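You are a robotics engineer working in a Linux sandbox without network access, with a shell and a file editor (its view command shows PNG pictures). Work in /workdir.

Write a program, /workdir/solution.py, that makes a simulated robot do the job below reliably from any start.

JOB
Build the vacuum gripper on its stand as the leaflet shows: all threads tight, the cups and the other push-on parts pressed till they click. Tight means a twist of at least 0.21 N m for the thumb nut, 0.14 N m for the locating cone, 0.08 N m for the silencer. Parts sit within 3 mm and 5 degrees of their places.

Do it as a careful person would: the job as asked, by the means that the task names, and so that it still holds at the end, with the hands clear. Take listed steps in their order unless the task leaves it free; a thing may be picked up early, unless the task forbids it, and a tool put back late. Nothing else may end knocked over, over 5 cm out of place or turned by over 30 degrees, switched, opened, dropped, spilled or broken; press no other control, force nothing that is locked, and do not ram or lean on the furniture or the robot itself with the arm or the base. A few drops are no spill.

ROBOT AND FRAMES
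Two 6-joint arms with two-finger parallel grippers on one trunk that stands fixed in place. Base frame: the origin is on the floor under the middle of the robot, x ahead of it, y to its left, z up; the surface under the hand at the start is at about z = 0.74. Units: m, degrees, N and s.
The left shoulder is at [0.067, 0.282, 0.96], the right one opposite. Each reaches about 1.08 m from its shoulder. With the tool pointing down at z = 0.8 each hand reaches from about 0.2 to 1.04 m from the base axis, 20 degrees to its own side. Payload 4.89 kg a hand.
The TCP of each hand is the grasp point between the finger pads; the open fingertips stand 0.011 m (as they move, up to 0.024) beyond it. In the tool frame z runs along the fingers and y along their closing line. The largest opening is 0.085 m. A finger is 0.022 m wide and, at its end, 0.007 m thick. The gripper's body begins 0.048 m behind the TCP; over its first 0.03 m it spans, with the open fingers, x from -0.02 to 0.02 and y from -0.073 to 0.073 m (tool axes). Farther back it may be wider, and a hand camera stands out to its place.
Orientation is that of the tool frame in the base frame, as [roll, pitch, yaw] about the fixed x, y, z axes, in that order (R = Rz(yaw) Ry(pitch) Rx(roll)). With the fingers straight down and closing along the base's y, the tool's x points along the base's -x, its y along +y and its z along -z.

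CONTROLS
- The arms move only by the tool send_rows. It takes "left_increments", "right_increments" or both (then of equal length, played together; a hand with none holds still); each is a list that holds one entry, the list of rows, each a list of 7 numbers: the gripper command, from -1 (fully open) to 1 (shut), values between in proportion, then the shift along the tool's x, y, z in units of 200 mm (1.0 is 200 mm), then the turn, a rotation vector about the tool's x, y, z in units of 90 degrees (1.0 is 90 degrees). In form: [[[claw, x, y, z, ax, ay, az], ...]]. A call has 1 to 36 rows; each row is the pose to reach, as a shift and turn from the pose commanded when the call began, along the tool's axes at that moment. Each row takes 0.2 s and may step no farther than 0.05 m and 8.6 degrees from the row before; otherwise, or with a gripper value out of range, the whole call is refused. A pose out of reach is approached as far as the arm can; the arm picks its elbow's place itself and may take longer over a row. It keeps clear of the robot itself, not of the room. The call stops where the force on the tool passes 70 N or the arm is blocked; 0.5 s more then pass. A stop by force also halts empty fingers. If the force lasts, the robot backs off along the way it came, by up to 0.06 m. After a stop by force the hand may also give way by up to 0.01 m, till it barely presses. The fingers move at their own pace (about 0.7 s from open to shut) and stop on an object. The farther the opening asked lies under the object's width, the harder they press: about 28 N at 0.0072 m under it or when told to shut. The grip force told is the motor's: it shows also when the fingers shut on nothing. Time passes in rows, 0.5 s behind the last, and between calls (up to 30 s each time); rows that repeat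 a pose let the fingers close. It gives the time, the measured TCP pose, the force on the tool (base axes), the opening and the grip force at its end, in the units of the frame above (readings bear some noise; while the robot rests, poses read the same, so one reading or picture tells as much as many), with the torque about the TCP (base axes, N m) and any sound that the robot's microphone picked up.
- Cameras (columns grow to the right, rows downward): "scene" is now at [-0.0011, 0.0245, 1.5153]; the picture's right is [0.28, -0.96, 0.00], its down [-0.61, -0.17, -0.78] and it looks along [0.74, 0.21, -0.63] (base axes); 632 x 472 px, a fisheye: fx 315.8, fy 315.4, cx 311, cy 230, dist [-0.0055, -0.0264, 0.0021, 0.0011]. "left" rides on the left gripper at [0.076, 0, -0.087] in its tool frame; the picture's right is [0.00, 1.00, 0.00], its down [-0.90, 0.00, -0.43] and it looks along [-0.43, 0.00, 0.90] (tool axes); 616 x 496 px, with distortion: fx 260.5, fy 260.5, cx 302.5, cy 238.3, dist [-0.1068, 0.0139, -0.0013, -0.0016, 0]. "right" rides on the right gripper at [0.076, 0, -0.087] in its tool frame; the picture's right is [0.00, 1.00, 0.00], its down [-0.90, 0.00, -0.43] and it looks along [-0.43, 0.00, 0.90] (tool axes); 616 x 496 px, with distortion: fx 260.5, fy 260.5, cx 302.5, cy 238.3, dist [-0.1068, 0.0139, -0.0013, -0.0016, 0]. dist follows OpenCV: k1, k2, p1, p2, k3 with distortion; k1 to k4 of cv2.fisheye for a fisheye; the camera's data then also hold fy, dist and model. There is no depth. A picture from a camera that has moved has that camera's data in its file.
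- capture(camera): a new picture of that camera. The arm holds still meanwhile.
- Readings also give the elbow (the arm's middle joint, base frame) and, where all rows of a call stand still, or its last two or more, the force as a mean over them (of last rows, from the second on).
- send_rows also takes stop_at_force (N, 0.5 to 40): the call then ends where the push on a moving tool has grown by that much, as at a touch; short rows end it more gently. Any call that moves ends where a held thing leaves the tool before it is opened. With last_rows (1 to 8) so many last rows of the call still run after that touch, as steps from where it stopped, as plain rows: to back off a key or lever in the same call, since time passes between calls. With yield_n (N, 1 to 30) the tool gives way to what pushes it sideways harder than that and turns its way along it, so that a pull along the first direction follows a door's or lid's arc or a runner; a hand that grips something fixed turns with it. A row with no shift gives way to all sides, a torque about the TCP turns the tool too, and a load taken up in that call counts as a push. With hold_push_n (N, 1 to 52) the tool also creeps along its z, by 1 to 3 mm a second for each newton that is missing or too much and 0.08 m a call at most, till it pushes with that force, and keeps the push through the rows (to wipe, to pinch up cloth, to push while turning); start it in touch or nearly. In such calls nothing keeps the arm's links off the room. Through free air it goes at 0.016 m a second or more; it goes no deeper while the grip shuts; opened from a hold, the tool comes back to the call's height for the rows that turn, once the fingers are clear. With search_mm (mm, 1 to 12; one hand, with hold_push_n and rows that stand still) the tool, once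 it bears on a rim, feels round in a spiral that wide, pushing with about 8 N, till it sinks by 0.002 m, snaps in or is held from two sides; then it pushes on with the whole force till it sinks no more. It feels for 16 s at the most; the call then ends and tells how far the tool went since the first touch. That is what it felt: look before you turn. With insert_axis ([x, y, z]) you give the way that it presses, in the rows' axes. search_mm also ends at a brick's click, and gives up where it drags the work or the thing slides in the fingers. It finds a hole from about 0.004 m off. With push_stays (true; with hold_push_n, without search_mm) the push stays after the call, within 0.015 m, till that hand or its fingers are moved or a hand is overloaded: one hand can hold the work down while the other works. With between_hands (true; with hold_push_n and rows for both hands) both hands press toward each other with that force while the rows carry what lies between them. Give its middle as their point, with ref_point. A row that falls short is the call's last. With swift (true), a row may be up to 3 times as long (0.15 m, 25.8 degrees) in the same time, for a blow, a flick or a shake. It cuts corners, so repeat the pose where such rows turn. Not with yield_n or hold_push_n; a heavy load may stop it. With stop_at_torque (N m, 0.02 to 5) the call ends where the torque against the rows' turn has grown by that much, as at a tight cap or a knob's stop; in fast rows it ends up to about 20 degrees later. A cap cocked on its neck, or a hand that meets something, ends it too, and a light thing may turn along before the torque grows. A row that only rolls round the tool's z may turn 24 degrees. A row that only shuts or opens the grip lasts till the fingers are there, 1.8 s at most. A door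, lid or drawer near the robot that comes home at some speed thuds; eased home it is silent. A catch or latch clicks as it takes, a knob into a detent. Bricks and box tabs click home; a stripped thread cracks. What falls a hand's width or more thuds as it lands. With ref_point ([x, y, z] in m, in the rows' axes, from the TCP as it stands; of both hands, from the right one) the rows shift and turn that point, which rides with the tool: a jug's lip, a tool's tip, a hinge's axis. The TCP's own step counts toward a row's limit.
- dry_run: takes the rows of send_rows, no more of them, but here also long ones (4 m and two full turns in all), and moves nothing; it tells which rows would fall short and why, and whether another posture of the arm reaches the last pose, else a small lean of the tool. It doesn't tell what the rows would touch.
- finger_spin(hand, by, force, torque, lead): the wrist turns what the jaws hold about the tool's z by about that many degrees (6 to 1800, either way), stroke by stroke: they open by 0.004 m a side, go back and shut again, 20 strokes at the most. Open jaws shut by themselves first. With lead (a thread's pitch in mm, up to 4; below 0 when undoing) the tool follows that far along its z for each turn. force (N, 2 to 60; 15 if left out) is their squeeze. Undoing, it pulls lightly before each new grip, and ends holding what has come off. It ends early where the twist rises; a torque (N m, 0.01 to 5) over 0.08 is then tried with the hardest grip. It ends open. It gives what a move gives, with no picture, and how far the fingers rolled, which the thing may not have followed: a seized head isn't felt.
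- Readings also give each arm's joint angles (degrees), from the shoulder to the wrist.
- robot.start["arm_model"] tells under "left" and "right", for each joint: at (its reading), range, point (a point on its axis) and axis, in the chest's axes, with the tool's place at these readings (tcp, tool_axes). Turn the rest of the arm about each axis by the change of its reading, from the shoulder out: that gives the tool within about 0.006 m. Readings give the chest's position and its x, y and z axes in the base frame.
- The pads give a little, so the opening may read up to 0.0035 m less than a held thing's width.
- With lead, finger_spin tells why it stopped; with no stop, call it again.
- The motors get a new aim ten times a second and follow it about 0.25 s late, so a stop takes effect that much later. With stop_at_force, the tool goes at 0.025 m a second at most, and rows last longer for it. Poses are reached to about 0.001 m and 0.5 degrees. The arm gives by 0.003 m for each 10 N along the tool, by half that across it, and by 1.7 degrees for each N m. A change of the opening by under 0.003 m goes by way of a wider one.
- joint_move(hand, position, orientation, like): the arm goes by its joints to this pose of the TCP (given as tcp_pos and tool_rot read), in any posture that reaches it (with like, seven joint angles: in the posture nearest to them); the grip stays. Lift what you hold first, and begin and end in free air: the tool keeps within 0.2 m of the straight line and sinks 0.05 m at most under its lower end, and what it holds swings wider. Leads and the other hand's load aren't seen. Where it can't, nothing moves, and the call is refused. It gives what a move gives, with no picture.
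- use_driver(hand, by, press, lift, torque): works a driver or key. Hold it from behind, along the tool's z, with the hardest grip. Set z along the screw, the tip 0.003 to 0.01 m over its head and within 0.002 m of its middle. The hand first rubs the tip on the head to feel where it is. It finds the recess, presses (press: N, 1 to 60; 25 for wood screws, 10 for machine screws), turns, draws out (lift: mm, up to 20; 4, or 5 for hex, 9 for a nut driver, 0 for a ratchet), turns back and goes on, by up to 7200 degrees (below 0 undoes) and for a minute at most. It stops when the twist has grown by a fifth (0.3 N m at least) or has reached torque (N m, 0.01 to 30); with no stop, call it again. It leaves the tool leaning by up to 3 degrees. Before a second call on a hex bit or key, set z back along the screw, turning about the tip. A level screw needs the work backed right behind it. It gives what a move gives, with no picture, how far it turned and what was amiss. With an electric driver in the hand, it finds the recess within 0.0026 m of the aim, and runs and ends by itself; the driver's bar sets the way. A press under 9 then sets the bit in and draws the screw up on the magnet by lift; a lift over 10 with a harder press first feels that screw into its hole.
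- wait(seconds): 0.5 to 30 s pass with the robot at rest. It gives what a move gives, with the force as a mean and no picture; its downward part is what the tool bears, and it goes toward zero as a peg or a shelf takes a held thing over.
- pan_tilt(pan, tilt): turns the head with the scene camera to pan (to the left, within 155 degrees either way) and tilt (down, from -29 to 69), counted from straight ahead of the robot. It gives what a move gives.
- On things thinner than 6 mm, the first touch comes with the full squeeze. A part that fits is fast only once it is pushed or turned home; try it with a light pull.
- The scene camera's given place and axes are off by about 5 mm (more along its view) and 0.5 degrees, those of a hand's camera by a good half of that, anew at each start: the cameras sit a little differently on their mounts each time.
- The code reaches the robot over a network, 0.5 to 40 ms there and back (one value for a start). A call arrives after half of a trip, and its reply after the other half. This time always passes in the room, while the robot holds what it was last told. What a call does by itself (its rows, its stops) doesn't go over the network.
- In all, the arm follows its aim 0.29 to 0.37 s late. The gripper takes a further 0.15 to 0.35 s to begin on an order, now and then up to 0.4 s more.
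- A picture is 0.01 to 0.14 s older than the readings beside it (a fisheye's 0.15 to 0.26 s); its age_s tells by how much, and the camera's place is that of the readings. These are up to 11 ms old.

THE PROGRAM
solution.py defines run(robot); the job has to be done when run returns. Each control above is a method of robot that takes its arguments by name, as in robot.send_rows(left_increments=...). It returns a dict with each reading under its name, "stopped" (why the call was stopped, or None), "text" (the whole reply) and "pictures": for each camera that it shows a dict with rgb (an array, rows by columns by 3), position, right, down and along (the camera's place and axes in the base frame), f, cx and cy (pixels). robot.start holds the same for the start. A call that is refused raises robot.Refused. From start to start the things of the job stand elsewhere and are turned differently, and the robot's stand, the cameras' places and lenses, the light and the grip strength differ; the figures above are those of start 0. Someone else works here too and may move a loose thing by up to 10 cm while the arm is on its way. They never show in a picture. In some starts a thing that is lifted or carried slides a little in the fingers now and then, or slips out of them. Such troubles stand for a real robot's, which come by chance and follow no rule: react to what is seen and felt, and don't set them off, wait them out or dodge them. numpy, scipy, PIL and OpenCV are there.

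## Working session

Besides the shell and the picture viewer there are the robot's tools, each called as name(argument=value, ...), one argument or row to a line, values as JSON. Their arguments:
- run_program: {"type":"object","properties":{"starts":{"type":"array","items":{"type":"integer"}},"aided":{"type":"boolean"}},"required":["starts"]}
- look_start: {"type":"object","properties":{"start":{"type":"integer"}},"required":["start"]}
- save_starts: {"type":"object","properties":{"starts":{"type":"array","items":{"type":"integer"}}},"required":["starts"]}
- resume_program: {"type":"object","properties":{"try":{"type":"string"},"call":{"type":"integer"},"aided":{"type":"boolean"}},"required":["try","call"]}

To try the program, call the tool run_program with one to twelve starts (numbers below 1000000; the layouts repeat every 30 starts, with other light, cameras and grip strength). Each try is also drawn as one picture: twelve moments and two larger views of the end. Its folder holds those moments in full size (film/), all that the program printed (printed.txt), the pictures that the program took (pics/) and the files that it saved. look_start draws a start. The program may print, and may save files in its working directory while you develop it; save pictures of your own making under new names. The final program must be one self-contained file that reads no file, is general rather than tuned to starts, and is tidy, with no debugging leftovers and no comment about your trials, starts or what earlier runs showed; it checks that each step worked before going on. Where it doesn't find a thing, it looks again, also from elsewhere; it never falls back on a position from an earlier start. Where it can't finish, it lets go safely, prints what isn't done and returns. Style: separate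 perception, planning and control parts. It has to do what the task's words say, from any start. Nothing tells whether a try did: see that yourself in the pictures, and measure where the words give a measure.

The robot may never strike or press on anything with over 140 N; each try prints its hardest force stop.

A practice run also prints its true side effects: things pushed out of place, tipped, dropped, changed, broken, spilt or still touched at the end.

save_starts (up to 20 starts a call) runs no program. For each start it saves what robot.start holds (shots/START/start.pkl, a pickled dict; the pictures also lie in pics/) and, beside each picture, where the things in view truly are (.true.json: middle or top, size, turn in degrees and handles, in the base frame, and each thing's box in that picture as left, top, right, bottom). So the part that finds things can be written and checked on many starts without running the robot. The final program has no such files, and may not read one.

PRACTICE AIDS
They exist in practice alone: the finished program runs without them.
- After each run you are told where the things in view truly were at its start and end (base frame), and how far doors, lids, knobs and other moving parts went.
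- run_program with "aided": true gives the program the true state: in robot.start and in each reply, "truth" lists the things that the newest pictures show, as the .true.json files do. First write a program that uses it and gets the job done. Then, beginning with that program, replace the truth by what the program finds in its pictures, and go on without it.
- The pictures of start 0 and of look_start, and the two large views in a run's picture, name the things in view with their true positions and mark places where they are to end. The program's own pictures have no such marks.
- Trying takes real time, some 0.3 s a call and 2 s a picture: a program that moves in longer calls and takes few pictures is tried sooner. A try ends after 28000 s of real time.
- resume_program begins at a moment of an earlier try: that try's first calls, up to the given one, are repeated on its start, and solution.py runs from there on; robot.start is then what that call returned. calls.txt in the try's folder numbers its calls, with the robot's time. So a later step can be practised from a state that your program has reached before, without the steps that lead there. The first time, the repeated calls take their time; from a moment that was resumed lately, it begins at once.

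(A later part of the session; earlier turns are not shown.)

```bash
cd /workdir && md5sum solution.py && wc -l solution.py p/*.py && diff -r p p_ctx10a && echo same && ls runs | tail -5
```

```text
531a30f729be6f00481c6ff9ef417aaa  solution.py
  2203 solution.py
   165 p/a_geometry.py
   413 p/b_kit.py
   479 p/c_perception.py
   534 p/d_planning.py
   154 p/e_control.py
   434 p/f_job.py
  4382 total
same
034_start143
034_start144
034_start145
034_start146
034_start147
```

```bash
cd /workdir && cat p/e_control.py && cat p/f_job.py | cut -c1-200 | head -230
```

```text
# ======================================================================================
# Control
# ======================================================================================

LIGHT_GRIP, FIRM_GRIP, HARDEST_GRIP = 14, 22, math.inf
PAD_GIVE = 0.0072 / 28      # per newton of the grip


class Mishap(Exception):
    """Something did not go as planned."""


class Hand:
    """Moves one hand, and keeps what it feels and hears.

    Rows count from the commanded pose, which no reading tells: `aim` estimates it and `doubt` is its variance.
    `part` is the thing in the fingers, `grip` the way it was taken and `hold` its pose in the tool's frame.
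    `axis` is the place that the tool has lately turned round, and `play` how far the fingers shut before they press."""

    def __init__(self, robot, side):
        self.robot, self.side, self.arm = robot, side, Arm(robot.start, side)
        self.claw, self.play, self.heard, self.pops = -1.0, 0.0, [], []
        self.part = self.grip = self.hold = self.axis = None
        self._read(robot.start)
        self.aim, self.doubt = self.tool, 1.0
        self.camera = Camera(robot.start["pictures"][side], self.tool)

    def _read(self, reply):
        self.tool = frame(reply[f"{self.side}_tcp_pos"])
        self.tool[:3, :3] = Rotation.from_euler("xyz", reply[f"{self.side}_tool_rot"], degrees=True).as_matrix()
        self.gap, self.pinch = reply[f"{self.side}_finger_gap"], reply[f"{self.side}_gripper_force"]
        self.twist = -np.dot(reply[f"{self.side}_moment"], self.tool[:3, 2])
        self.stopped = reply["stopped"] or ""
        self.heard += re.findall(r"\w+", " ".join(re.findall(r"heard: (.*)", reply["text"])))

    def _call(self, control, aim=None, **arguments):
        """Calls a control of the robot; `aim` is the commanded pose behind it, if nothing interferes."""
        try:
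            reply = control(**arguments)
        except self.robot.Refused as refusal:
            raise Mishap(f"the robot refused: {refusal}") from refusal
        self._read(reply)
        if aim is None or self.stopped or np.linalg.norm((aim - self.tool)[:3, 3]) > 0.01:
            self.aim, self.doubt = self.tool, 1.0
        else:
            self.doubt += (np.linalg.norm((aim - self.aim)[:3, 3]) / 0.2) ** 2 + 0.05
            self.aim = aim
            if np.linalg.norm((aim - self.tool)[:3, 3]) < 0.002:
                self.doubt /= self.doubt + 1
                self._trust_reading(self.doubt)
        if self.part:
            part, self.part.pose = self.part, self.tool @ self.hold
            if self.gap < self.grip.width / 2 or "left the tool" in self.stopped:
                self.part = None
                raise Mishap(f"the {part.kind.name} has left the fingers")
        if "pop" in self.heard:
            self.heard.clear()
            self.pops.append(self.tool)
            raise Mishap("a part was heard to pop off")
        return reply

    def _trust_reading(self, share):
        miss = inverse(self.aim) @ self.tool
        self.aim = self.aim @ frame(share * miss[:3, 3], share * turn_of(miss))

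    def _rows(self, poses, **options):
        rows = [[self.claw, *(step[:3, 3] / 0.2).tolist(), *(turn_of(step) / 90).tolist()] for step in inverse(self.aim) @ np.array(poses)]
        self._call(self.robot.send_rows, None if {"hold_push_n", "yield_n"} & options.keys() else poses[-1], **{f"{self.side}_increments": [rows]}, **options)
        if "limit" in self.stopped:
            raise Mishap(f"the {self.side} hand ran into something")

    def follow(self, poses):
        """Goes through free air."""
        poses = [pose for a, b in zip([self.aim, *poses], poses) for pose in line(a, b, 0.046, 8.2)]
        for first in range(0, len(poses), 20):
            self._rows(poses[first:first + 20])
            if self.stopped:
                raise Mishap(f"the {self.side} hand was stopped: {self.stopped}")
        if np.linalg.norm((poses[-1] - self.tool)[:3, 3]) > 0.015:
            raise Mishap(f"the {self.side} hand fell short")

    def settle(self, goal, marks, tolerance=0.0004):
        """Goes to a pose close by, till the marks (points in the tool's frame) stand right over their places."""
        for attempt in range(5):
            self._trust_reading(0.5 if attempt else 0.0)
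            self.follow([goal])
            if np.linalg.norm((apply(self.tool, marks) - apply(goal, marks))[:, :2], axis=1).max() < tolerance:
                break

    def feel(self, goal, step, force=3.0):
        """Goes straight toward a pose, and tells whether it touched something on the way."""
        poses = line(self.aim, goal, step)
        for first in range(0, len(poses), 36):
            self._rows(poses[first:first + 36], stop_at_force=force)
            if self.stopped:
                return True
        return False

    def press(self, force, rows=4):
        """Pushes straight down."""
        self._rows([self.aim] * rows, hold_push_n=force, insert_axis=(-self.aim[2, :3]).tolist())

    def turn(self, by, pushing=False):
        """Screws on by some degrees, giving way to where the thread leads. Gives the twist at the end."""
        pivot = frame(apply(self.hold, self.part.kind.middle) * (1, 1, 0) if self.part else (0, 0, 0))
        turns = line(pivot, pivot @ frame(turn=(0, 0, by)), 1.0, 10)
        self._rows(self.aim @ turns @ inverse(pivot), yield_n=1, **({"hold_push_n": 3} if pushing else {}))
        self.axis = self.axis + by / 240 * ((self.tool @ pivot)[:3, 3] - self.axis)
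        return self.twist

    def spin_to(self, goal):
        """Rolls the open fingers round to a pose that is nearly on the tool's axis."""
        ends = self.arm.coordinates(self.aim), self.arm.coordinates(goal)
        poses = tool_poses(np.linspace(*ends, 2 + int(abs(ends[1][3] - ends[0][3]) / 8))[1:])
        self.follow(list(poses))

    def squeeze(self, width, force):
        """Shuts the fingers on something of this width, and makes sure that it is between them. A light grip is tuned by its reading."""
        play = self.play
        for _ in range(3):
            self.claw = claw_for(width - force * PAD_GIVE - play)
            if force == HARDEST_GRIP:
                self._rows([self.aim])
            else:
                self._rows([self.aim] * 10, yield_n=1)
            if force > LIGHT_GRIP or abs(self.pinch - force) < 3:
                break
            play += (force - self.pinch) * PAD_GIVE
        if abs(self.gap - width) > 0.004 or self.pinch < 3:
            self.open_to(width + FINGER_ROOM)
            raise Mishap("the fingers did not close on the part as they should")
        self.play = play

    def close_on(self, part, grip, force):
        """Takes hold of a part; the pads centre and align it along their closing line."""
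        self.squeeze(grip.width, force)
        seen, hold = inverse(self.tool) @ part.pose, inverse(grip.tool)
        hold = frame(turn=(0, turn_of(seen @ grip.tool)[1], 0)) @ hold
        self.hold = shifted(hold, apply(seen, part.kind.middle) * (1, 0, 1) - apply(hold, part.kind.middle))
        self.part, self.grip = part, grip

    def open_to(self, gap):
        self.part, self.claw = None, claw_for(gap)
        self._rows([self.aim])

    def look(self):
        self._call(self.robot.wait, self.aim, seconds=0.5)
        return View(self.camera, self.robot.capture(camera=self.side)["pictures"][self.side]["rgb"], self.tool, self.gap)


def claw_for(gap):
    return float(np.clip(1 - 2 * gap / FULL_OPENING, -1, 1))


# ======================================================================================
# The job
# ======================================================================================

class Stuck(Exception):
    """There is no way on."""


class Job:
    """Works through the leaflet, and takes stock anew whenever it is unsure where things are."""

    MOVES, MISHAPS, DEAD_ENDS = 150, 30, 3
    TWIST_MARGIN = 1.2
    RING = np.array([(math.cos(angle), math.sin(angle), 0) for angle in np.radians((0, 180, 60, 240, 120, 300))])
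    PROBES = np.zeros((1, 3)), np.vstack([np.zeros(3), 0.0012 * RING]), 0.0022 * RING

    def __init__(self, robot):
        self.hands = {side: Hand(robot, side) for side in SIDES}
        self.scene = Scene()
        self.planner = Planner({side: hand.arm for side, hand in self.hands.items()}, self.scene)
        self.navigators = {hand: Navigator(hand.arm, self.scene) for hand in self.hands.values()}
        self.done, self.unsure = [], True
        self.mishaps = self.dead_ends = 0
        self.handled = self.way_back = None
        self.ways_out = {}

    @property
    def to_do(self):
        return [step for step in STEPS if step not in self.done]

    def work(self):
        for _ in range(self.MOVES):
            try:
                if self.unsure:
                    self.let_go()
                    self.survey()
                if not self.to_do:
                    self.square_up()
                    return
                self.advance(self.to_do[0])
            except Mishap as mishap:
                self.note(mishap)
        raise Stuck("it took too many moves")

    def note(self, mishap):
        """Stops trusting what a mishap may have changed."""
        print(f"Taking stock again, because {mishap}.")
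        self.scene.forget(self.handled)
        self.handled, self.unsure, self.mishaps = None, True, self.mishaps + 1
        for hand in self.hands.values():
            self.done = [step for step in self.done
                         if step.joint != "click" or all(distance(self.scene.seat(step), place) > 0.04 for place in hand.pops)]
            hand.pops.clear()
        if self.mishaps > self.MISHAPS:
            raise Stuck("too many things went wrong")

    def advance(self, step):
        """Makes one move toward getting a step done."""
        move = self.planner.move_for(step)
        self.dead_ends = 0 if move else self.dead_ends + 1
        if move is None:
            raise (Stuck if self.dead_ends >= self.DEAD_ENDS else Mishap)(f"no way was found to fit the {step.name}")
        hand, self.handled = self.hands[move.side], move.part
        if isinstance(move, Sweep):
            self.sweep(hand, move)
        elif move.entry is not None:
            self.fetch(hand, move)
        elif self.take(hand, move):
            if move.step:
                self.build(hand, move)
            else:
                self.set_down(hand, move)
        self.handled = None

    # Looking round

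    def survey(self):
        """Finds all things, from new viewpoints as long as one is missing."""
        for attempt in range(3):
            views = [view for hand, navigator in self.navigators.items() for view in self.tour(hand, navigator.over_bench(attempt))]
            if self.scene.stand is None:
                if not find_fixtures(views, self.scene):
                    continue
                views += self.circle_stand()
                orient_stand(views, self.scene)
                find_parts(views, self.scene, [hand.camera for hand in self.hands.values()])
            elif attempt == 0:
                views += self.circle_stand()
                check_parts(views, self.scene)
                self.done = [step for step in self.done if step in self.scene.built]
            for kind in self.scene.lacking():
                any(kind not in self.scene.lacking() or self.examine(suspect) is kind for suspect in suspects(views, self.scene, kind))
            if not self.scene.lacking():
                break
        if self.scene.stand is None:
            raise Stuck("the stand was not found")
        self.unsure = self.planner.site_clear = False

    def tour(self, hand, poses):
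        views = []
        for pose in poses:
            self.travel(hand, pose, FULL_OPENING)
            views.append(hand.look())
        return views

    def circle_stand(self):
        return [view for hand, navigator in reversed(self.navigators.items()) for view in self.tour(hand, navigator.round_stand())]

    def look_closely(self, thing):
        hand = max(self.hands.values(), key=lambda hand: hand.arm.slack(tool_pose(thing.middle, 0)))
        return self.tour(hand, self.navigators[hand].round_about(thing))

    def examine(self, suspect):
        """Looks closely at what may be a missing part, and tells of which kind it is."""
        self.scene.loose.append(suspect)
        try:
            views = self.look_closely(suspect)
        finally:
            self.scene.forget(suspect)
        part = identify(views, self.scene)
        if part:
            self.scene.add(part)
        return part and part.kind

    def look(self, hand):
        """Takes a picture, and notes if a loose part in it has been moved."""
        view = hand.look()
        self.unsure |= any(part is not hand.part and view.shows_bench_for(part) for part in self.scene.loose)
        return view

    # Getting about

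    def travel(self, hand, goal, gap=None):
        """Brings a hand to a pose, with the other one out of the way."""
        for other, navigator in self.navigators.items():
            if other is not hand and distance(other.aim, navigator.parking) > 0.02:
                self.fly(other, navigator.parking)
        self.fly(hand, goal, gap)

    def fly(self, hand, goal, gap=None):
        route = self.navigators[hand].route(hand.aim, goal, gap or hand.gap, hand.part, hand.hold)
        hand.claw = claw_for(gap) if gap else hand.claw
        hand.follow(route)

    @staticmethod
    def clearance(tool, gap, part):
        """How far the tool has to rise for its fingertips to be over a part."""
        return part.hull[:, 2].max() + 0.008 - apply(tool, hand_points(gap))[:, 2].min()

    @staticmethod
    def rise(hand, by):
        hand.follow(list(hand.arm.drawn_in(line(hand.aim, raised(hand.aim, by), 0.02))))

    def let_go(self):
        """Puts back what a hand still carries, and lifts the hands clear."""
        for hand in self.hands.values():
            if hand.part and self.way_back is not None:
                goal, self.way_back = self.way_back, None
                self.lower(hand, goal)
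            if hand.grip and hand.pinch > 2:
                hand.open_to(hand.grip.opening)
            if hand in self.ways_out:
                hand.follow(self.ways_out.pop(hand))
            if hand.aim[2, 3] < TABLE + 0.19:
                self.rise(hand, TABLE + 0.2 - hand.aim[2, 3])

    def finish(self):
        """Leaves the hands empty and clear."""
        for _ in range(3):
            try:
                self.let_go()
                for hand, navigator in self.navigators.items():
                    self.fly(hand, navigator.parking)
                return
            except Mishap as mishap:
                print(f"While clearing the hands, {mishap}.")

    # Moving the parts

    def take(self, hand, move):
        """Grips a part. Tells False if things have changed, so that the move has to be planned anew."""
        part, grip, believed = move.part, move.grip, move.part.pose
        tool, loose = move.start @ grip.tool, part in self.scene.loose
        lift = self.clearance(tool, grip.opening, part) + max(TABLE + LOOSE_TOP - part.hull[:, 2].max() - 0.008, 0)
        self.travel(hand, hand.arm.drawn_in(raised(tool, lift)), grip.opening)
        views = [self.look(hand)]
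        if loose and not track_loose(views, self.scene, part):
            raise Mishap(f"the {part.kind.name} is not where it was")
        shift = part.middle - apply(believed, part.kind.middle)
        start = shifted(move.start, shift) if part.kind.round and part.standing else part.pose @ inverse(believed) @ move.start
        if self.unsure or np.linalg.norm(apply(start, part.kind.hull) - apply(move.start, part.kind.hull), axis=1).max() > 0.004:
            self.planner.site_clear = False
            return False
        self.way_back = None if not loose else start if part.standing else move.goal
        part.pose, tool = start, start @ grip.tool
        hand.settle(hand.arm.drawn_in(shifted(tool, way_up(tool) * self.clearance(tool, grip.opening, part)), 0.001), [(0, 0, 0)], 0.0012)
        if hand.feel(tool, 0.005, 4) and hand.tool[2, 3] > tool[2, 3] + 0.003:
            self.planner.failed.append((hand.side, tool))
            raise Mishap(f"the fingers met something on their way to the {part.kind.name}")
        hand.heard.clear()
        gently = move.step and (move.step.delicate or move.step.joint == "thread" and not loose)
        hand.close_on(part, grip, LIGHT_GRIP if gently else HARDEST_GRIP)
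        return True

    def watch_load(self, hand, view, sideways=False):
        """Finds how far the carried part has slid in the fingers."""
        part, slack = hand.part, (0.4, 0.2, 1, 0.3, 1.5, 0.3)
        track_shift([view], self.scene.without(part), part, np.arange(-part.kind.slide, 0.0021, 0.001)[:, None] * UP, slack, hand.tool)
        if sideways:
            track_shift([view], self.scene.without(part), part, np.arange(-0.006, 0.0061, 0.002)[:, None] * hand.tool[:3, 0], slack, hand.tool)
        hand.hold = inverse(view.tool) @ part.pose

    def release(self, hand, pose):
        """Opens the fingers and lifts them off the part, which is left at this pose."""
        part = hand.part or self.handled
        hand.open_to(hand.grip.opening)
        part.pose = pose
        self.rise(hand, self.clearance(hand.aim, hand.grip.opening, part))

    def lower(self, hand, goal):
        """Puts the carried part on the bench."""
        part = hand.part
        self.travel(hand, hand.arm.drawn_in(raised(goal, part.kind.slide + 0.005) @ inverse(hand.hold)))
        self.watch_load(hand, self.look(hand))
        tool = goal @ inverse(hand.hold)
        if hand.feel(raised(tool, 0.008), 0.005, 4) and hand.tool[2, 3] > tool[2, 3] + 0.015:
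            raise Mishap(f"the spot for the {part.kind.name} is taken")
        hand.feel(raised(tool, -min(0.003, self.planner.headroom(tool, hand.gap, part) - 0.001)), 0.0015)
```

```bash
cd /workdir && sed -n 231,440p p/f_job.py; grep -nE "open\(|pickle|truth|imwrite|np\.save|np\.load|import os|sleep" solution.py | head -20
```

```text
        self.release(hand, shifted(goal, (part.pose - goal)[:3, 3] * (1, 1, 0)))

    def set_down(self, hand, move):
        """Moves a part to a spot on the bench. One that had fallen is then examined anew, with all that it lay on."""
        self.lower(hand, move.goal)
        if move.entry is not None or not Thing(move.part.kind, move.start).standing:
            self.scene.forget(move.part)
            self.unsure = True
        elif not track_loose([self.look(hand)], self.scene, move.part):
            raise Mishap(f"the {move.part.kind.name} did not stay where it was put")

    def reach_in(self, hand, entry, tool, gap):
        """Feels its way into a nook, along the tool's axis."""
        self.planner.failed.append((hand.side, tool))
        self.planner.rescues += 1
        self.travel(hand, entry, gap)
        hand.settle(entry, [(0, 0, 0)], 0.0012)
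        self.ways_out[hand], self.way_back = [entry], None
        if hand.feel(tool, 0.004, 4) and np.linalg.norm((hand.tool - tool)[:3, 3]) > 0.004:
            raise Mishap("the fingers met something on their way into a nook")

    def fetch(self, hand, move):
        """Draws a part out of a nook, and puts it down in the open."""
        move.part.pose = move.start
        self.reach_in(hand, move.entry, move.start @ move.grip.tool, move.grip.opening)
        hand.close_on(move.part, move.grip, HARDEST_GRIP)
        if hand.feel(move.entry, 0.004, 10):
            raise Mishap(f"the {move.part.kind.name} is caught")
        self.ways_out, self.way_back = {}, move.goal
        self.set_down(hand, move)

    def sweep(self, hand, move):
        """Pushes a part out of a place where it can't be gripped. It is then looked for anew."""
        self.reach_in(hand, move.entry, move.start, move.gap)
        self.ways_out[hand] = [move.start, move.entry]
        hand.feel(move.goal, 0.004, 6)
        self.scene.forget(move.part)
        self.unsure = True

    # Joining the parts

    def build(self, hand, move):
        step, part = move.step, move.part
        fresh = step not in self.scene.built
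        if fresh:
            self.mate(hand, move)
        if step.joint == "thread":
            self.screw(hand, step)
        elif step.joint == "click":
            self.click(hand, step, fresh)
        else:
            self.push_home(hand, step)
        seat = self.scene.seat(step)
        self.release(hand, seat @ frame(turn=(0, 0, heading((inverse(seat) @ part.pose)[:, 0]))))
        self.inspect(hand, step)
        self.done.append(step)

    def mate(self, hand, move):
        """Brings the carried part over its pin and slips it on, feeling round for the pin if need be."""
        step, part = move.step, move.part
        turn = inverse(self.scene.seat(step)) @ move.goal
        turn[:3, 3] = 0
        marks = [(0, 0, 0)] if part.kind.round else [(-0.04, 0, 0), (0.04, 0, 0)]
        for attempt, probes in enumerate(self.PROBES):
            over = hand.arm.drawn_in(raised(self.scene.seat(step) @ turn, step.entry + part.kind.slide + 0.005) @ inverse(hand.hold), 0.001)
            if attempt:
                hand.follow([over])
            else:
                self.travel(hand, over)
            view = self.look(hand)
            track_assembly([view], self.scene, step)
            self.watch_load(hand, view, attempt > 0)
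            seated, rim = self.scene.seat(step) @ turn @ inverse(hand.hold), step.entry
            depth = min(0.002, self.planner.headroom(seated, hand.gap, part) - 0.001)
            if hand.feel(raised(seated, rim + 0.003), 0.004) and self.height(hand, step) > rim + 0.004:
                continue
            for probe in probes:
                hand.settle(raised(shifted(seated, probe), rim + 0.002), apply(hand.hold, marks))
                if self.slip_on(hand, step, raised(shifted(seated, probe), -depth)):
                    return
                rim = max(step.entry, self.height(hand, step))
                hand.follow([raised(hand.aim, 0.003)])
        raise Mishap(f"the {step.name} did not go on its pin")

    def slip_on(self, hand, step, tool):
        """Lowers the carried part toward a pose, and tells whether its pin has taken it."""
        pace = 0.0006 if step.delicate else 0.0015
        hand.heard.clear()
        try:
            hand.feel(tool, pace)
            if not self.is_on_pin(hand, step):
                hand.feel(tool, pace) if step.delicate else hand.press(4)
        finally:
            if hand.part and self.is_on_pin(hand, step):
                self.scene.loose.remove(hand.part)
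                self.scene.built[step], self.way_back = hand.part, None
        return step in self.scene.built

    def is_on_pin(self, hand, step):
        return self.height(hand, step) < step.entry - 0.0025

    def height(self, hand, step):
        """How far the carried part is above its seat."""
        return (hand.tool @ hand.hold - self.scene.seat(step))[2, 3]

    def push_home(self, hand, step):
        """Takes a part that only rests as far down its pin as the fingers can follow."""
        for _ in range(4):
            depth = min(self.height(hand, step), self.planner.headroom(hand.tool, hand.gap, hand.part) - 0.001)
            if depth > 0.002:
                hand.feel(raised(hand.aim, -depth), 0.0015, 5)
        if step.joint == "rest":
            hand.press(10)

    @staticmethod
    def click(hand, step, fresh):
        """Presses ever harder till a part clicks. One that was on its pin before may have clicked already."""
        for force in (5, 9, 14, 20) if fresh or not step.delicate else (5, 9):
            if "snap" not in hand.heard:
                hand.press(force)
        if fresh and "snap" not in hand.heard:
            raise Mishap(f"the {step.name} did not click")

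    def screw(self, hand, step):
        """Runs a part down its thread stroke by stroke, and tightens it with no harder a grip than it needs."""
        hand.axis = self.scene.seat(step)[:3, 3]
        for stroke in range(math.ceil(step.entry / MM / step.lead) + 4):
            if self.run_down(hand, pushing=stroke == 0 and not step.delicate):
                break
            self.regrip(hand, step, LIGHT_GRIP)
        else:
            raise Mishap(f"the {step.name} did not come down its thread")
        twist = self.tighten(hand, step, 7)
        for force in (FIRM_GRIP, HARDEST_GRIP, HARDEST_GRIP):
            if twist < self.TWIST_MARGIN * step.torque:
                self.regrip(hand, step, force)
                twist = max(twist, self.tighten(hand, step, 16))
        if twist < step.torque:
            raise Mishap(f"the {step.name} did not get tight")

    @staticmethod
    def run_down(hand, pushing):
        """Makes one stroke of the wrist, and tells whether it met a lasting twist."""
        while (room := hand.arm.roll(hand.aim) + 135) > 10:
            if hand.turn(min(room, 80), pushing) > 0.07 and np.mean([hand.turn(3) for _ in range(4)]) > 0.07:
                return True
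        return False

    def tighten(self, hand, step, nudges):
        """Turns on in small steps till a part is tight, and gives the twist that it has had beyond all noise."""
        twists, assured = [], 0.0
        while len(twists) < nudges and assured < self.TWIST_MARGIN * step.torque:
            twists.append(hand.turn(3))
            assured = max(assured, *(np.mean(twists[-count:]) - 0.05 / math.sqrt(count) for count in range(1, len(twists) + 1)))
        return assured

    def regrip(self, hand, step, force):
        """Takes a new grip on a threaded part, right on its axis and with the wrist wound back."""
        hand.open_to(hand.grip.opening)
        height = (self.scene.seat(step) @ hand.grip.tool)[2, 3]
        tool = tool_pose((*hand.axis[:2], height), hand.arm.azimuth(hand.aim) + 160)
        hand.spin_to(tool)
        hand.settle(tool, [(0, 0, 0)], 0.0005 if step.delicate else 0.001)
        hand.squeeze(hand.grip.width, force)

    def inspect(self, hand, step):
        """Makes sure by eye that a part sits on its seat."""
        part, views = self.scene.built[step], [self.look(hand)]
        if not is_seated(views, self.scene, step):
            views += self.look_closely(part)
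            if not is_seated(views, self.scene, step):
                raise Mishap(f"the {step.name} is not seen on its seat")
        if not part.kind.round:
            refine(views, [Body([part], (0.5, 0.5, 0, 0, 0, 2), part.pose)], self.scene.things, (6, 4, 2))

    def square_up(self):
        """Tightening turns the beam as far as its pins allow. Shifts it back by its cones, till it is seen to be straight."""
        for _ in range(4):
            track_assembly(self.circle_stand(), self.scene)
            skews = {step: np.linalg.norm(self.scene.skew(self.scene.seat(step))) for step in STEPS if step.kind is CONE}
            move = self.planner.in_place(max(skews, key=skews.get))
            if max(skews.values()) < 0.0009 or move is None:
                return
            hand = self.hands[move.side]
            if self.take(hand, move):
                self.centre(hand)
                self.release(hand, move.start)

    def centre(self, hand):
        """Eases the held part onto the stand's middle line; the arm gives a little, so this takes several pushes."""
        for _ in range(6):
            skew = self.scene.skew(hand.part.pose)
            if np.linalg.norm(skew) < 0.0003 or hand.feel(shifted(hand.aim, -0.7 * skew), 0.0004, 6):
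                return


def run(robot):
    job = Job(robot)
    try:
        job.work()
    except Stuck as reason:
        print(f"Stopping, because {reason}.")
    job.finish()
    print("Not done: " + ", ".join(step.name for step in job.to_do) + "." if job.to_do else "The gripper is built.")
```

```bash
cd /workdir && ls runs/034_start147 runs/034_start140; for s in 140 142 143 145 146 147; do echo "== $s"; cut -c1-260 runs/034_start$s/printed.txt; done
```

```text
runs/034_start140:
calls.txt
film.png
printed.txt
solution.py

runs/034_start147:
calls.txt
film.png
printed.txt
solution.py
== 140
Taking stock again, because the cross arm has left the fingers.
Taking stock again, because the thumb nut has left the fingers.
Taking stock again, because the fingers did not close on the part as they should.
Taking stock again, because the fingers did not close on the part as they should.
Taking stock again, because the fingers did not close on the part as they should.
Taking stock again, because the fingers did not close on the part as they should.
Taking stock again, because the fingers did not close on the part as they should.
Taking stock again, because a part was heard to pop off.
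The gripper is built.
== 142
Taking stock again, because the filter has left the fingers.
Taking stock again, because the spring has left the fingers.
Taking stock again, because the thumb nut has left the fingers.
Taking stock again, because the sensor has left the fingers.
Taking stock again, because the spring has left the fingers.
The gripper is built.
== 143
Taking stock again, because the right cross arm is not seen on its seat.
The gripper is built.
== 145
Taking stock again, because the beam has left the fingers.
The gripper is built.
== 146
Taking stock again, because the silencer has left the fingers.
Taking stock again, because the silencer has left the fingers.
Taking stock again, because the spring has left the fingers.
The gripper is built.
== 147
Taking stock again, because the fingers did not close on the part as they should.
Taking stock again, because a part was heard to pop off.
Taking stock again, because the robot refused: row 1 steps farther than a row can; nothing moved.
The gripper is built.
```

```bash
cd /workdir && cat p/a_geometry.py | cut -c1-200
```

```text
"""Builds the vacuum gripper on its stand, step by step as the leaflet shows.

Parts of this file: geometry, the kit, perception, planning, control, the job.
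Lengths are in metres (the kit's drawings in millimetres), angles in degrees.
"""
import functools
import itertools
import math
import re
from dataclasses import dataclass, field, replace

import cv2
import numpy as np
from scipy import ndimage
from scipy.spatial import KDTree
from scipy.spatial.transform import Rotation

# ======================================================================================
# Geometry
# ======================================================================================

MM = 0.001
TABLE = 0.74
UP = np.array([0.0, 0.0, 1.0])
SIDES = "left", "right"


def frame(place=(0, 0, 0), turn=(0, 0, 0)):
    """A 4 x 4 pose from a place and a rotation vector."""
    pose = np.eye(4)
    pose[:3, :3] = cv2.Rodrigues(np.radians(np.array(turn, float)))[0]
    pose[:3, 3] = place
    return pose


def inverse(pose):
    return np.linalg.inv(pose)


def apply(pose, points):
    return np.asarray(points) @ pose[:3, :3].T + pose[:3, 3]


def apply_each(poses, points):
    return points @ poses[:, :3, :3].transpose(0, 2, 1) + poses[:, None, :3, 3]


def shifted(pose, by):
    return frame(by) @ pose


def raised(pose, by):
    return shifted(pose, by * UP)


def turn_of(pose):
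    """The rotation vector of a pose."""
    return Rotation.from_matrix(pose[:3, :3]).as_rotvec(degrees=True)


def wrap(angle):
    return (angle + 180) % 360 - 180


def heading(vector):
    return math.degrees(math.atan2(vector[1], vector[0]))


def distance(a, b):
    """Level distance between two poses."""
    return math.hypot(a[0, 3] - b[0, 3], a[1, 3] - b[1, 3])


def tool_poses(coordinates):
    """Tool poses from rows of x, y, z, yaw, lean and pitch. At yaw 0 the camera is on the robot's side;
    the lean tips the closing line, and a positive pitch points the fingers away from the camera's side."""
    rows = np.reshape(coordinates, (-1, 6))
    poses = np.tile(np.eye(4), (len(rows), 1, 1))
    poses[:, :3, :3] = Rotation.from_euler("ZXY", rows[:, 3:] * (1, 1, -1) + (0, 0, 180), degrees=True).as_matrix()
    poses[:, :3, 3] = rows[:, :3]
    return poses.reshape(*np.shape(coordinates)[:-1], 4, 4)


def tool_pose(place, yaw, pitch=0.0):
    return tool_poses([*place, yaw, 0, pitch])


def line(start, goal, step, turn=8.0):
    """Poses from start to goal, no farther apart than the step and the turn."""
    change = inverse(start) @ goal
    shift, rotation = change[:3, 3], turn_of(change)
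    count = max(1, math.ceil(np.linalg.norm(shift) / step), math.ceil(np.linalg.norm(rotation) / turn))
    return [start @ frame(shift * share, rotation * share) for share in np.arange(1, count + 1) / count]


def fingertip(gap):
    """How far the fingertips stand beyond the TCP at this opening."""
    return math.sqrt(0.0571 ** 2 - (gap / 2 - 0.0054) ** 2) - 0.0324


class Arm:
    """Closed-form reach of one arm, from the model that the robot gives. It takes one pose or a stack of them."""

    ROLL_LIMIT = 171

    def __init__(self, start, side):
        model = start["arm_model"][side]
        points = np.array(model["point"]) + start["chest position"]
        across, along = np.array(model["axis"][1]), np.array(model["axis"][6])
        tcp = np.array(model["tcp"]) + start["chest position"]
        self.base = points[0]
        self.outward = np.sign(self.base[1])
        self.offset = float((points[6] - points[0]) @ across)
        self.upper = float(np.linalg.norm(np.cross(points[3] - points[1], across)))
        self.fore = float(np.linalg.norm(np.cross(points[4] - points[3], across)))
        self.wrist = float(np.linalg.norm(np.cross(points[6] - points[5], along)))
        self.hand = abs(float((tcp - points[5]) @ along))

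    def _wrist(self, tool):
        """The normal of the arm's plane, the wrist's centre, and the way of the link that leads to it."""
        centre = tool[..., :3, 3] - self.hand * tool[..., :3, 2]
        x, y = centre[..., 0] - self.base[0], centre[..., 1] - self.base[1]
        azimuth = np.arctan2(y, x) - np.arcsin(np.clip(self.offset / np.hypot(x, y), -1, 1))
        normal = np.stack([-np.sin(azimuth), np.cos(azimuth), 0 * azimuth], axis=-1)
        link = np.cross(tool[..., :3, 2], normal)
        return normal, centre, link / np.linalg.norm(link, axis=-1, keepdims=True)

    def azimuth(self, tool):
        return heading(self._wrist(tool)[0]) - 90

    def slack(self, tool):
        """By how much the arm could stretch farther."""
        normal, centre, link = self._wrist(tool)
        return self.upper + self.fore - np.linalg.norm(centre - self.wrist * link - self.offset * normal - self.base, axis=-1)

    def roll(self, tool):
        """The last joint's angle, counted like a yaw."""
        link = self._wrist(tool)[2]
        return np.degrees(np.arctan2(-(link * tool[..., :3, 1]).sum(-1), -(link * tool[..., :3, 0]).sum(-1)))

    def reaches(self, tool):
        return (self.slack(tool) > 0.003) & (abs(self.roll(tool)) < self.ROLL_LIMIT) & (tool[..., 1, 3] * self.outward > -0.3)

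    def coordinates(self, tool):
        """The row for tool_poses, with the yaw counted the way that the last joint allows."""
        yaw, lean, turn = Rotation.from_matrix(tool[:3, :3]).as_euler("ZXY", degrees=True)
        near = self.azimuth(tool) + self.roll(tool)
        return np.array([*tool[:3, 3], near + wrap(yaw - near), lean, wrap(180 - turn)])

    def drawn_in(self, tool, slack=0.003):
        """The pose, moved toward the arm's base as far as needed to reach it."""
        tool = np.array(tool)
        for _ in range(6):
            inward = (self.base - tool[..., :3, 3]) * (1, 1, 0)
            tool[..., :3, 3] += inward * (np.maximum(slack - self.slack(tool), 0) / np.linalg.norm(inward, axis=-1))[..., None]
        return tool

    def underside(self, tool):
        """Points under the wrist's three housings and the end of the forearm."""
        normal, centre, link = self._wrist(tool)
        bend = centre - self.wrist * link
        corners = [bend - (self.offset + 0.02) * normal, bend, bend - 0.02 * link, centre, centre + 0.07 * tool[..., :3, 2]]
        spine = np.concatenate([np.linspace(a, b, 4, axis=-2) for a, b in zip(corners, corners[1:])], axis=-2)
        rim = [(0.048 * math.cos(angle), 0.048 * math.sin(angle), -0.04) for angle in np.radians(range(0, 360, 45))]
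        return np.concatenate([spine + offset for offset in [(0, 0, -0.058), *rim]], axis=-2)
```

```bash
cd /workdir && grep -n -i "refus" runs/034_start147/calls.txt | cut -c1-300 | head; head -5 runs/034_start147/calls.txt | cut -c1-300; wc -l runs/034_start147/calls.txt
```

```text
1 3.4 s send_rows
2 6.5 s send_rows
3 7.5 s wait
4 7.5 s capture
5 9.7 s send_rows
1357 runs/034_start147/calls.txt
```

```bash
cd /workdir && ls -t src | head -40; cat src/devhook.py | cut -c1-220; cat build.py; df -h . | tail -1; nproc
```

```text
devhook.py
exp_drop.py
exp_pop.py
exp_noise.py
exp_pop2.py
collect.py
exp1.py
exp2.py
base0.py

# ---------------- development hooks (not part of the final program) ----------------
import os, pickle, time, traceback
np.set_printoptions(suppress=True, linewidth=220)
DEV = dict(calls=0, time=0.0, truth=None, looks=[], tag='', job=None, start=int(re.search(r'start(\d+)', os.getcwd()).group(1)) if 'start' in os.getcwd() else -1)
KN = {v: k for k, v in list(globals().items()) if isinstance(v, Kind)}
NAMES = {'gripper beam':BEAM,'cross arm':CROSS_ARM,'vacuum ejector':EJECTOR,'thumb nut':NUT,'silencer':SILENCER,'vacuum filter':FILTER,'air coupling':PLUG,'part sensor':SENSOR,'locating cone':CONE,'coil spring':SPRING,'b
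LOG = None
def log(*a):
    global LOG
    LOG = LOG or open('log.txt', 'w', buffering=1)
    print('%4d %6.1f' % (DEV['calls'], DEV['time']), *a, file=LOG)
_print = print
def print(*a, **k):
    if 'file' not in k:
        log('>>', *a)
        if str(a[0]).startswith('  '): return
    _print(*a, **k)
def state():
    job = DEV['job']; sc = job.scene; T = lambda t: t and (KN[t.kind], t.pose.copy())
    return dict(calls=DEV['calls'], bench=sc.bench and (sc.bench.kind.high, sc.bench.pose), stand=T(sc.stand), fixtures=[T(t) for t in sc.fixtures], loose=[T(t) for t in sc.loose],
                built={STEPS.index(s): T(t) for s, t in sc.built.items()}, done=[STEPS.index(s) for s in job.done], mounts={s: h.camera.mount.copy() for s, h in job.hands.items()},
                held={s: (T(h.part), h.hold) for s, h in job.hands.items() if h.part}, claws={s: h.claw for s, h in job.hands.items()})
class Spy:
    def __init__(self, robot):
        self._r, self.start, self.Refused = robot, robot.start, robot.Refused
    def __getattr__(self, name):
        def call(**k):
            DEV['calls'] += 1
            try: r = getattr(self._r, name)(**k)
            except self.Refused as e:
                log('REFUSED', name, e); raise
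            DEV['time'] = r.get('time_s', DEV['time'])
            if name == 'capture':
                DEV['truth'] = r.get('truth'); DEV['rgb'] = r['pictures'][k['camera']]['rgb']
            else:
                side = k.get('hand') or next((x[:-11] for x in k if x.endswith('_increments')), None)
                if side:
                    extra = [l for l in r['text'].split('\n') if not l.startswith(('left_', 'right_', 'chest', 'head', 'time_s', 'stops so far', 'left joints allow', 'right joints allow'))]
                    extra = [l.replace("; the commanded pose now lies on the row's line, as far along as the tool got", '').replace('the force on the tool changed by as much as was asked', 'F') for l in extra]
                    h = DEV['job'].hands[side]; d = ''
                    if h.part and DEV.get('step') and DEV['step'].kind is h.part.kind:
                        t = frame(r[side + '_tcp_pos']); t[:3, :3] = Rotation.from_euler('xyz', r[side + '_tool_rot'], degrees=True).as_matrix()
                        d = 'd%s' % np.round((t @ h.hold - DEV['job'].scene.seat(DEV['step']))[:3, 3] / MM, 1)
                    log('    .', side[0], len(k[side + '_increments'][0]) if name == 'send_rows' else name, {x: y for x, y in k.items() if not x.endswith('_increments') and x not in ('hand', 'insert_axis')} or '',
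                        np.round(np.array(r[side + '_tcp_pos']) / MM, 1), d, 'f', r[side + '_ft_force'], 'm', r[side + '_moment'] if DEV.get('moments') else r[side + '_moment'][2], 'g', round(r[side + '_finger_gap'] / MM
            return r
        return call
def wrap_method(cls, name, before=None, after=None):
    f = getattr(cls, name)
    def g(self, *a, **k):
        if before: before(self, *a, **k)
        r = f(self, *a, **k)
        if after: after(self, r, *a, **k)
        return r
    setattr(cls, name, g)
def truth_near(part):
    T = [t for t in DEV['truth'] or [] if NAMES.get(t['name']) is part.kind]
    if not T: return ''
    t = min(T, key=lambda t: np.linalg.norm(t['centre'] - part.middle))
    return 'truth-belief %s foot %.0f yaw %s/%.1f tilt %s' % (np.round((t['centre'] - part.middle)[:2] / MM, 1), (t['foot_top_z'][0] - part.hull[:, 2].min()) / MM, t['yaw'], heading(part.pose[:, 0]), t['tilt'])
def after_look(hand, view):
    with open('looks.pkl', 'ab') as f:
        pickle.dump(dict(call=DEV['calls'], tag=DEV['tag'], side=hand.side, tool=hand.tool, gap=hand.gap, truth=DEV['truth'], state=state(), step=DEV.get('step') and STEPS.index(DEV['step']), png=cv2.imencode('.png', DEV
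wrap_method(Hand, 'look', after=after_look)
def tagger(name):
    def before(self, *a, **k): DEV['tag'] = name; log(' ', name)
    return before
for _n in ('survey', 'mate', 'screw', 'push_home', 'inspect', 'lower', 'let_go', 'finish', 'examine'): wrap_method(Job, _n, tagger(_n))
def before_advance(job, step):
    DEV['step'] = step; log('STEP', step.name, 'cpu %.0f' % time.process_time())
    with open('states.pkl', 'ab') as f: pickle.dump(state(), f)
wrap_method(Job, 'advance', before_advance)
def before_take(job, hand, move):
    DEV['tag'] = 'take'; DEV['was'] = move.part.pose
    log('  take', move.part.kind.name, np.round(move.start[:3, 3] / MM), 'tilt %.0f' % move.part.tilt, (move.grip.side, move.grip.slant(), round(move.grip.width / MM)), 'cost %.1f' % move.cost, 'to', move.step.name if mo
wrap_method(Job, 'take', before_take)
wrap_method(Job, 'fetch', lambda job, hand, m: (before_take(job, hand, m), log('  FETCH', 'z', np.round((m.start @ m.grip.tool)[:3, 2], 2), 'y', np.round((m.start @ m.grip.tool)[:3, 1], 2))))
wrap_method(Job, 'sweep', lambda job, hand, m: log('  SWEEP', m.part.kind.name, np.round(m.part.middle / MM), hand.side, m.gap, np.round((m.goal - m.start)[:3, 3] / MM), 'z', np.round(m.start[:3, 2], 2)))
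wrap_method(Hand, 'close_on', lambda h, part, *a: log('  close', 'moved', np.round((part.pose - DEV['was'])[:3, 3] / MM, 1), truth_near(part)))
def before_watch(job, hand, view, *a): DEV['was'] = hand.part.pose
def after_watch(job, r, hand, view, *a):
    d = inverse(hand.tool) @ hand.part.pose @ inverse(DEV['was']) @ hand.tool
    log('  load moved', np.round((hand.part.pose - DEV['was'])[:3, 3] / MM, 1), np.round(turn_of(d), 1), truth_near(hand.part), '| host', truth_near(job.scene.host(DEV['step'])) if DEV['tag'] == 'mate' else '')
wrap_method(Job, 'watch_load', before_watch, after_watch)
wrap_method(Job, 'inspect', after=lambda job, r, hand, step: log('  built', step.name, truth_near(job.scene.built[step])))
wrap_method(Job, 'survey', after=lambda job, r: log('  surveyed; lacking', [k.name for k in job.scene.lacking()], 'stand', np.round(job.scene.stand.pose[:2, 3] / MM, 1), round(heading(job.scene.stand.pose[:, 0]), 1), [(p
_init = Job.__init__
def init(self, robot): _init(self, robot); DEV['job'] = self
Job.__init__ = init
_run = run
def run(robot):
    pickle.dump({k: v for k, v in robot.start.items() if k != 'truth'}, open('start.pkl', 'wb'))
    try: _run(Spy(robot))
    except Exception: log(traceback.format_exc()); _print(traceback.format_exc()[-700:])
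    import resource; log('END cpu %.0f mem %d' % (time.process_time(), resource.getrusage(resource.RUSAGE_SELF).ru_maxrss / 1024))

_on_pin = on_pin
def on_pin(views, others, step, seat):
    seen = _on_pin(views, others, step, seat); off = inverse(seat) @ seen.pose
    log('  on_pin', step.name, len(views), 'match %.2f' % match(views, seen, [seen, *others]), np.round(off[:3, 3] / MM, 1), np.round(turn_of(off), 1))
    return seen
_identify = identify
def identify(views, scene):
    part = _identify(views, scene)
    log('  identified', part and part.kind.name, part and (np.round(part.middle / MM), 'tilt %.0f' % part.tilt, part.standing, 'fit %.2f' % fit(views, part, scene.things), truth_near(part)), 'cpu %.0f' % time.process_tim
    return part
wrap_method(Job, 'examine', lambda job, s: log('  suspect', s.kind.name, np.round(s.middle / MM), 'tilt %.0f' % s.tilt, 'cpu %.0f' % time.process_time()))
def cap(job, mishap):
    DEV.setdefault('why', []).append(str(mishap))
    if DEV['why'][-4:].count(str(mishap)) >= 4 and 'left the f' not in str(mishap) or DEV['time'] > DEV.get('limit', 3400): print(mishap); raise Stuck('DEV cap')
wrap_method(Job, 'note', cap)
wrap_method(Job, 'tighten', lambda *a: log('  tighten'))
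def skews(job):
    sc = job.scene; b = inverse(sc.stand.pose) @ sc.built[STEPS[0]].pose
    return 'beam %s %.2f' % (np.round(b[:2, 3] / MM, 1), heading(b[:, 0])), [float(np.round(sc.skew(sc.seat(s))[0] / MM, 1)) for s in STEPS if s.kind is CONE]
wrap_method(Job, 'square_up', lambda job: log('SQUARE', *skews(job)), lambda job, r: log('SQUARED', *skews(job)))
wrap_method(Planner, 'in_place', lambda p, step: DEV['job'] and not DEV['job'].to_do and log('  SQUARE look', *skews(DEV['job'])))
import glob,sys
def source(upto='z'):
    s=''.join(open(f).read() for f in sorted(glob.glob('/workdir/p/*.py')) if f.split('/')[-1][0]<=upto)
    return s.replace('#PAINTS#\n',open('/workdir/paints.txt').read())
if __name__=='__main__':
    s=source()
    for f in sys.argv[1:]: s+='\n'+open(f).read()
    open('/workdir/solution.py','w').write(s); print(len(s.split('\n')),'lines')
/dev/vda        252G  2.8G   79G   4% /
2
```

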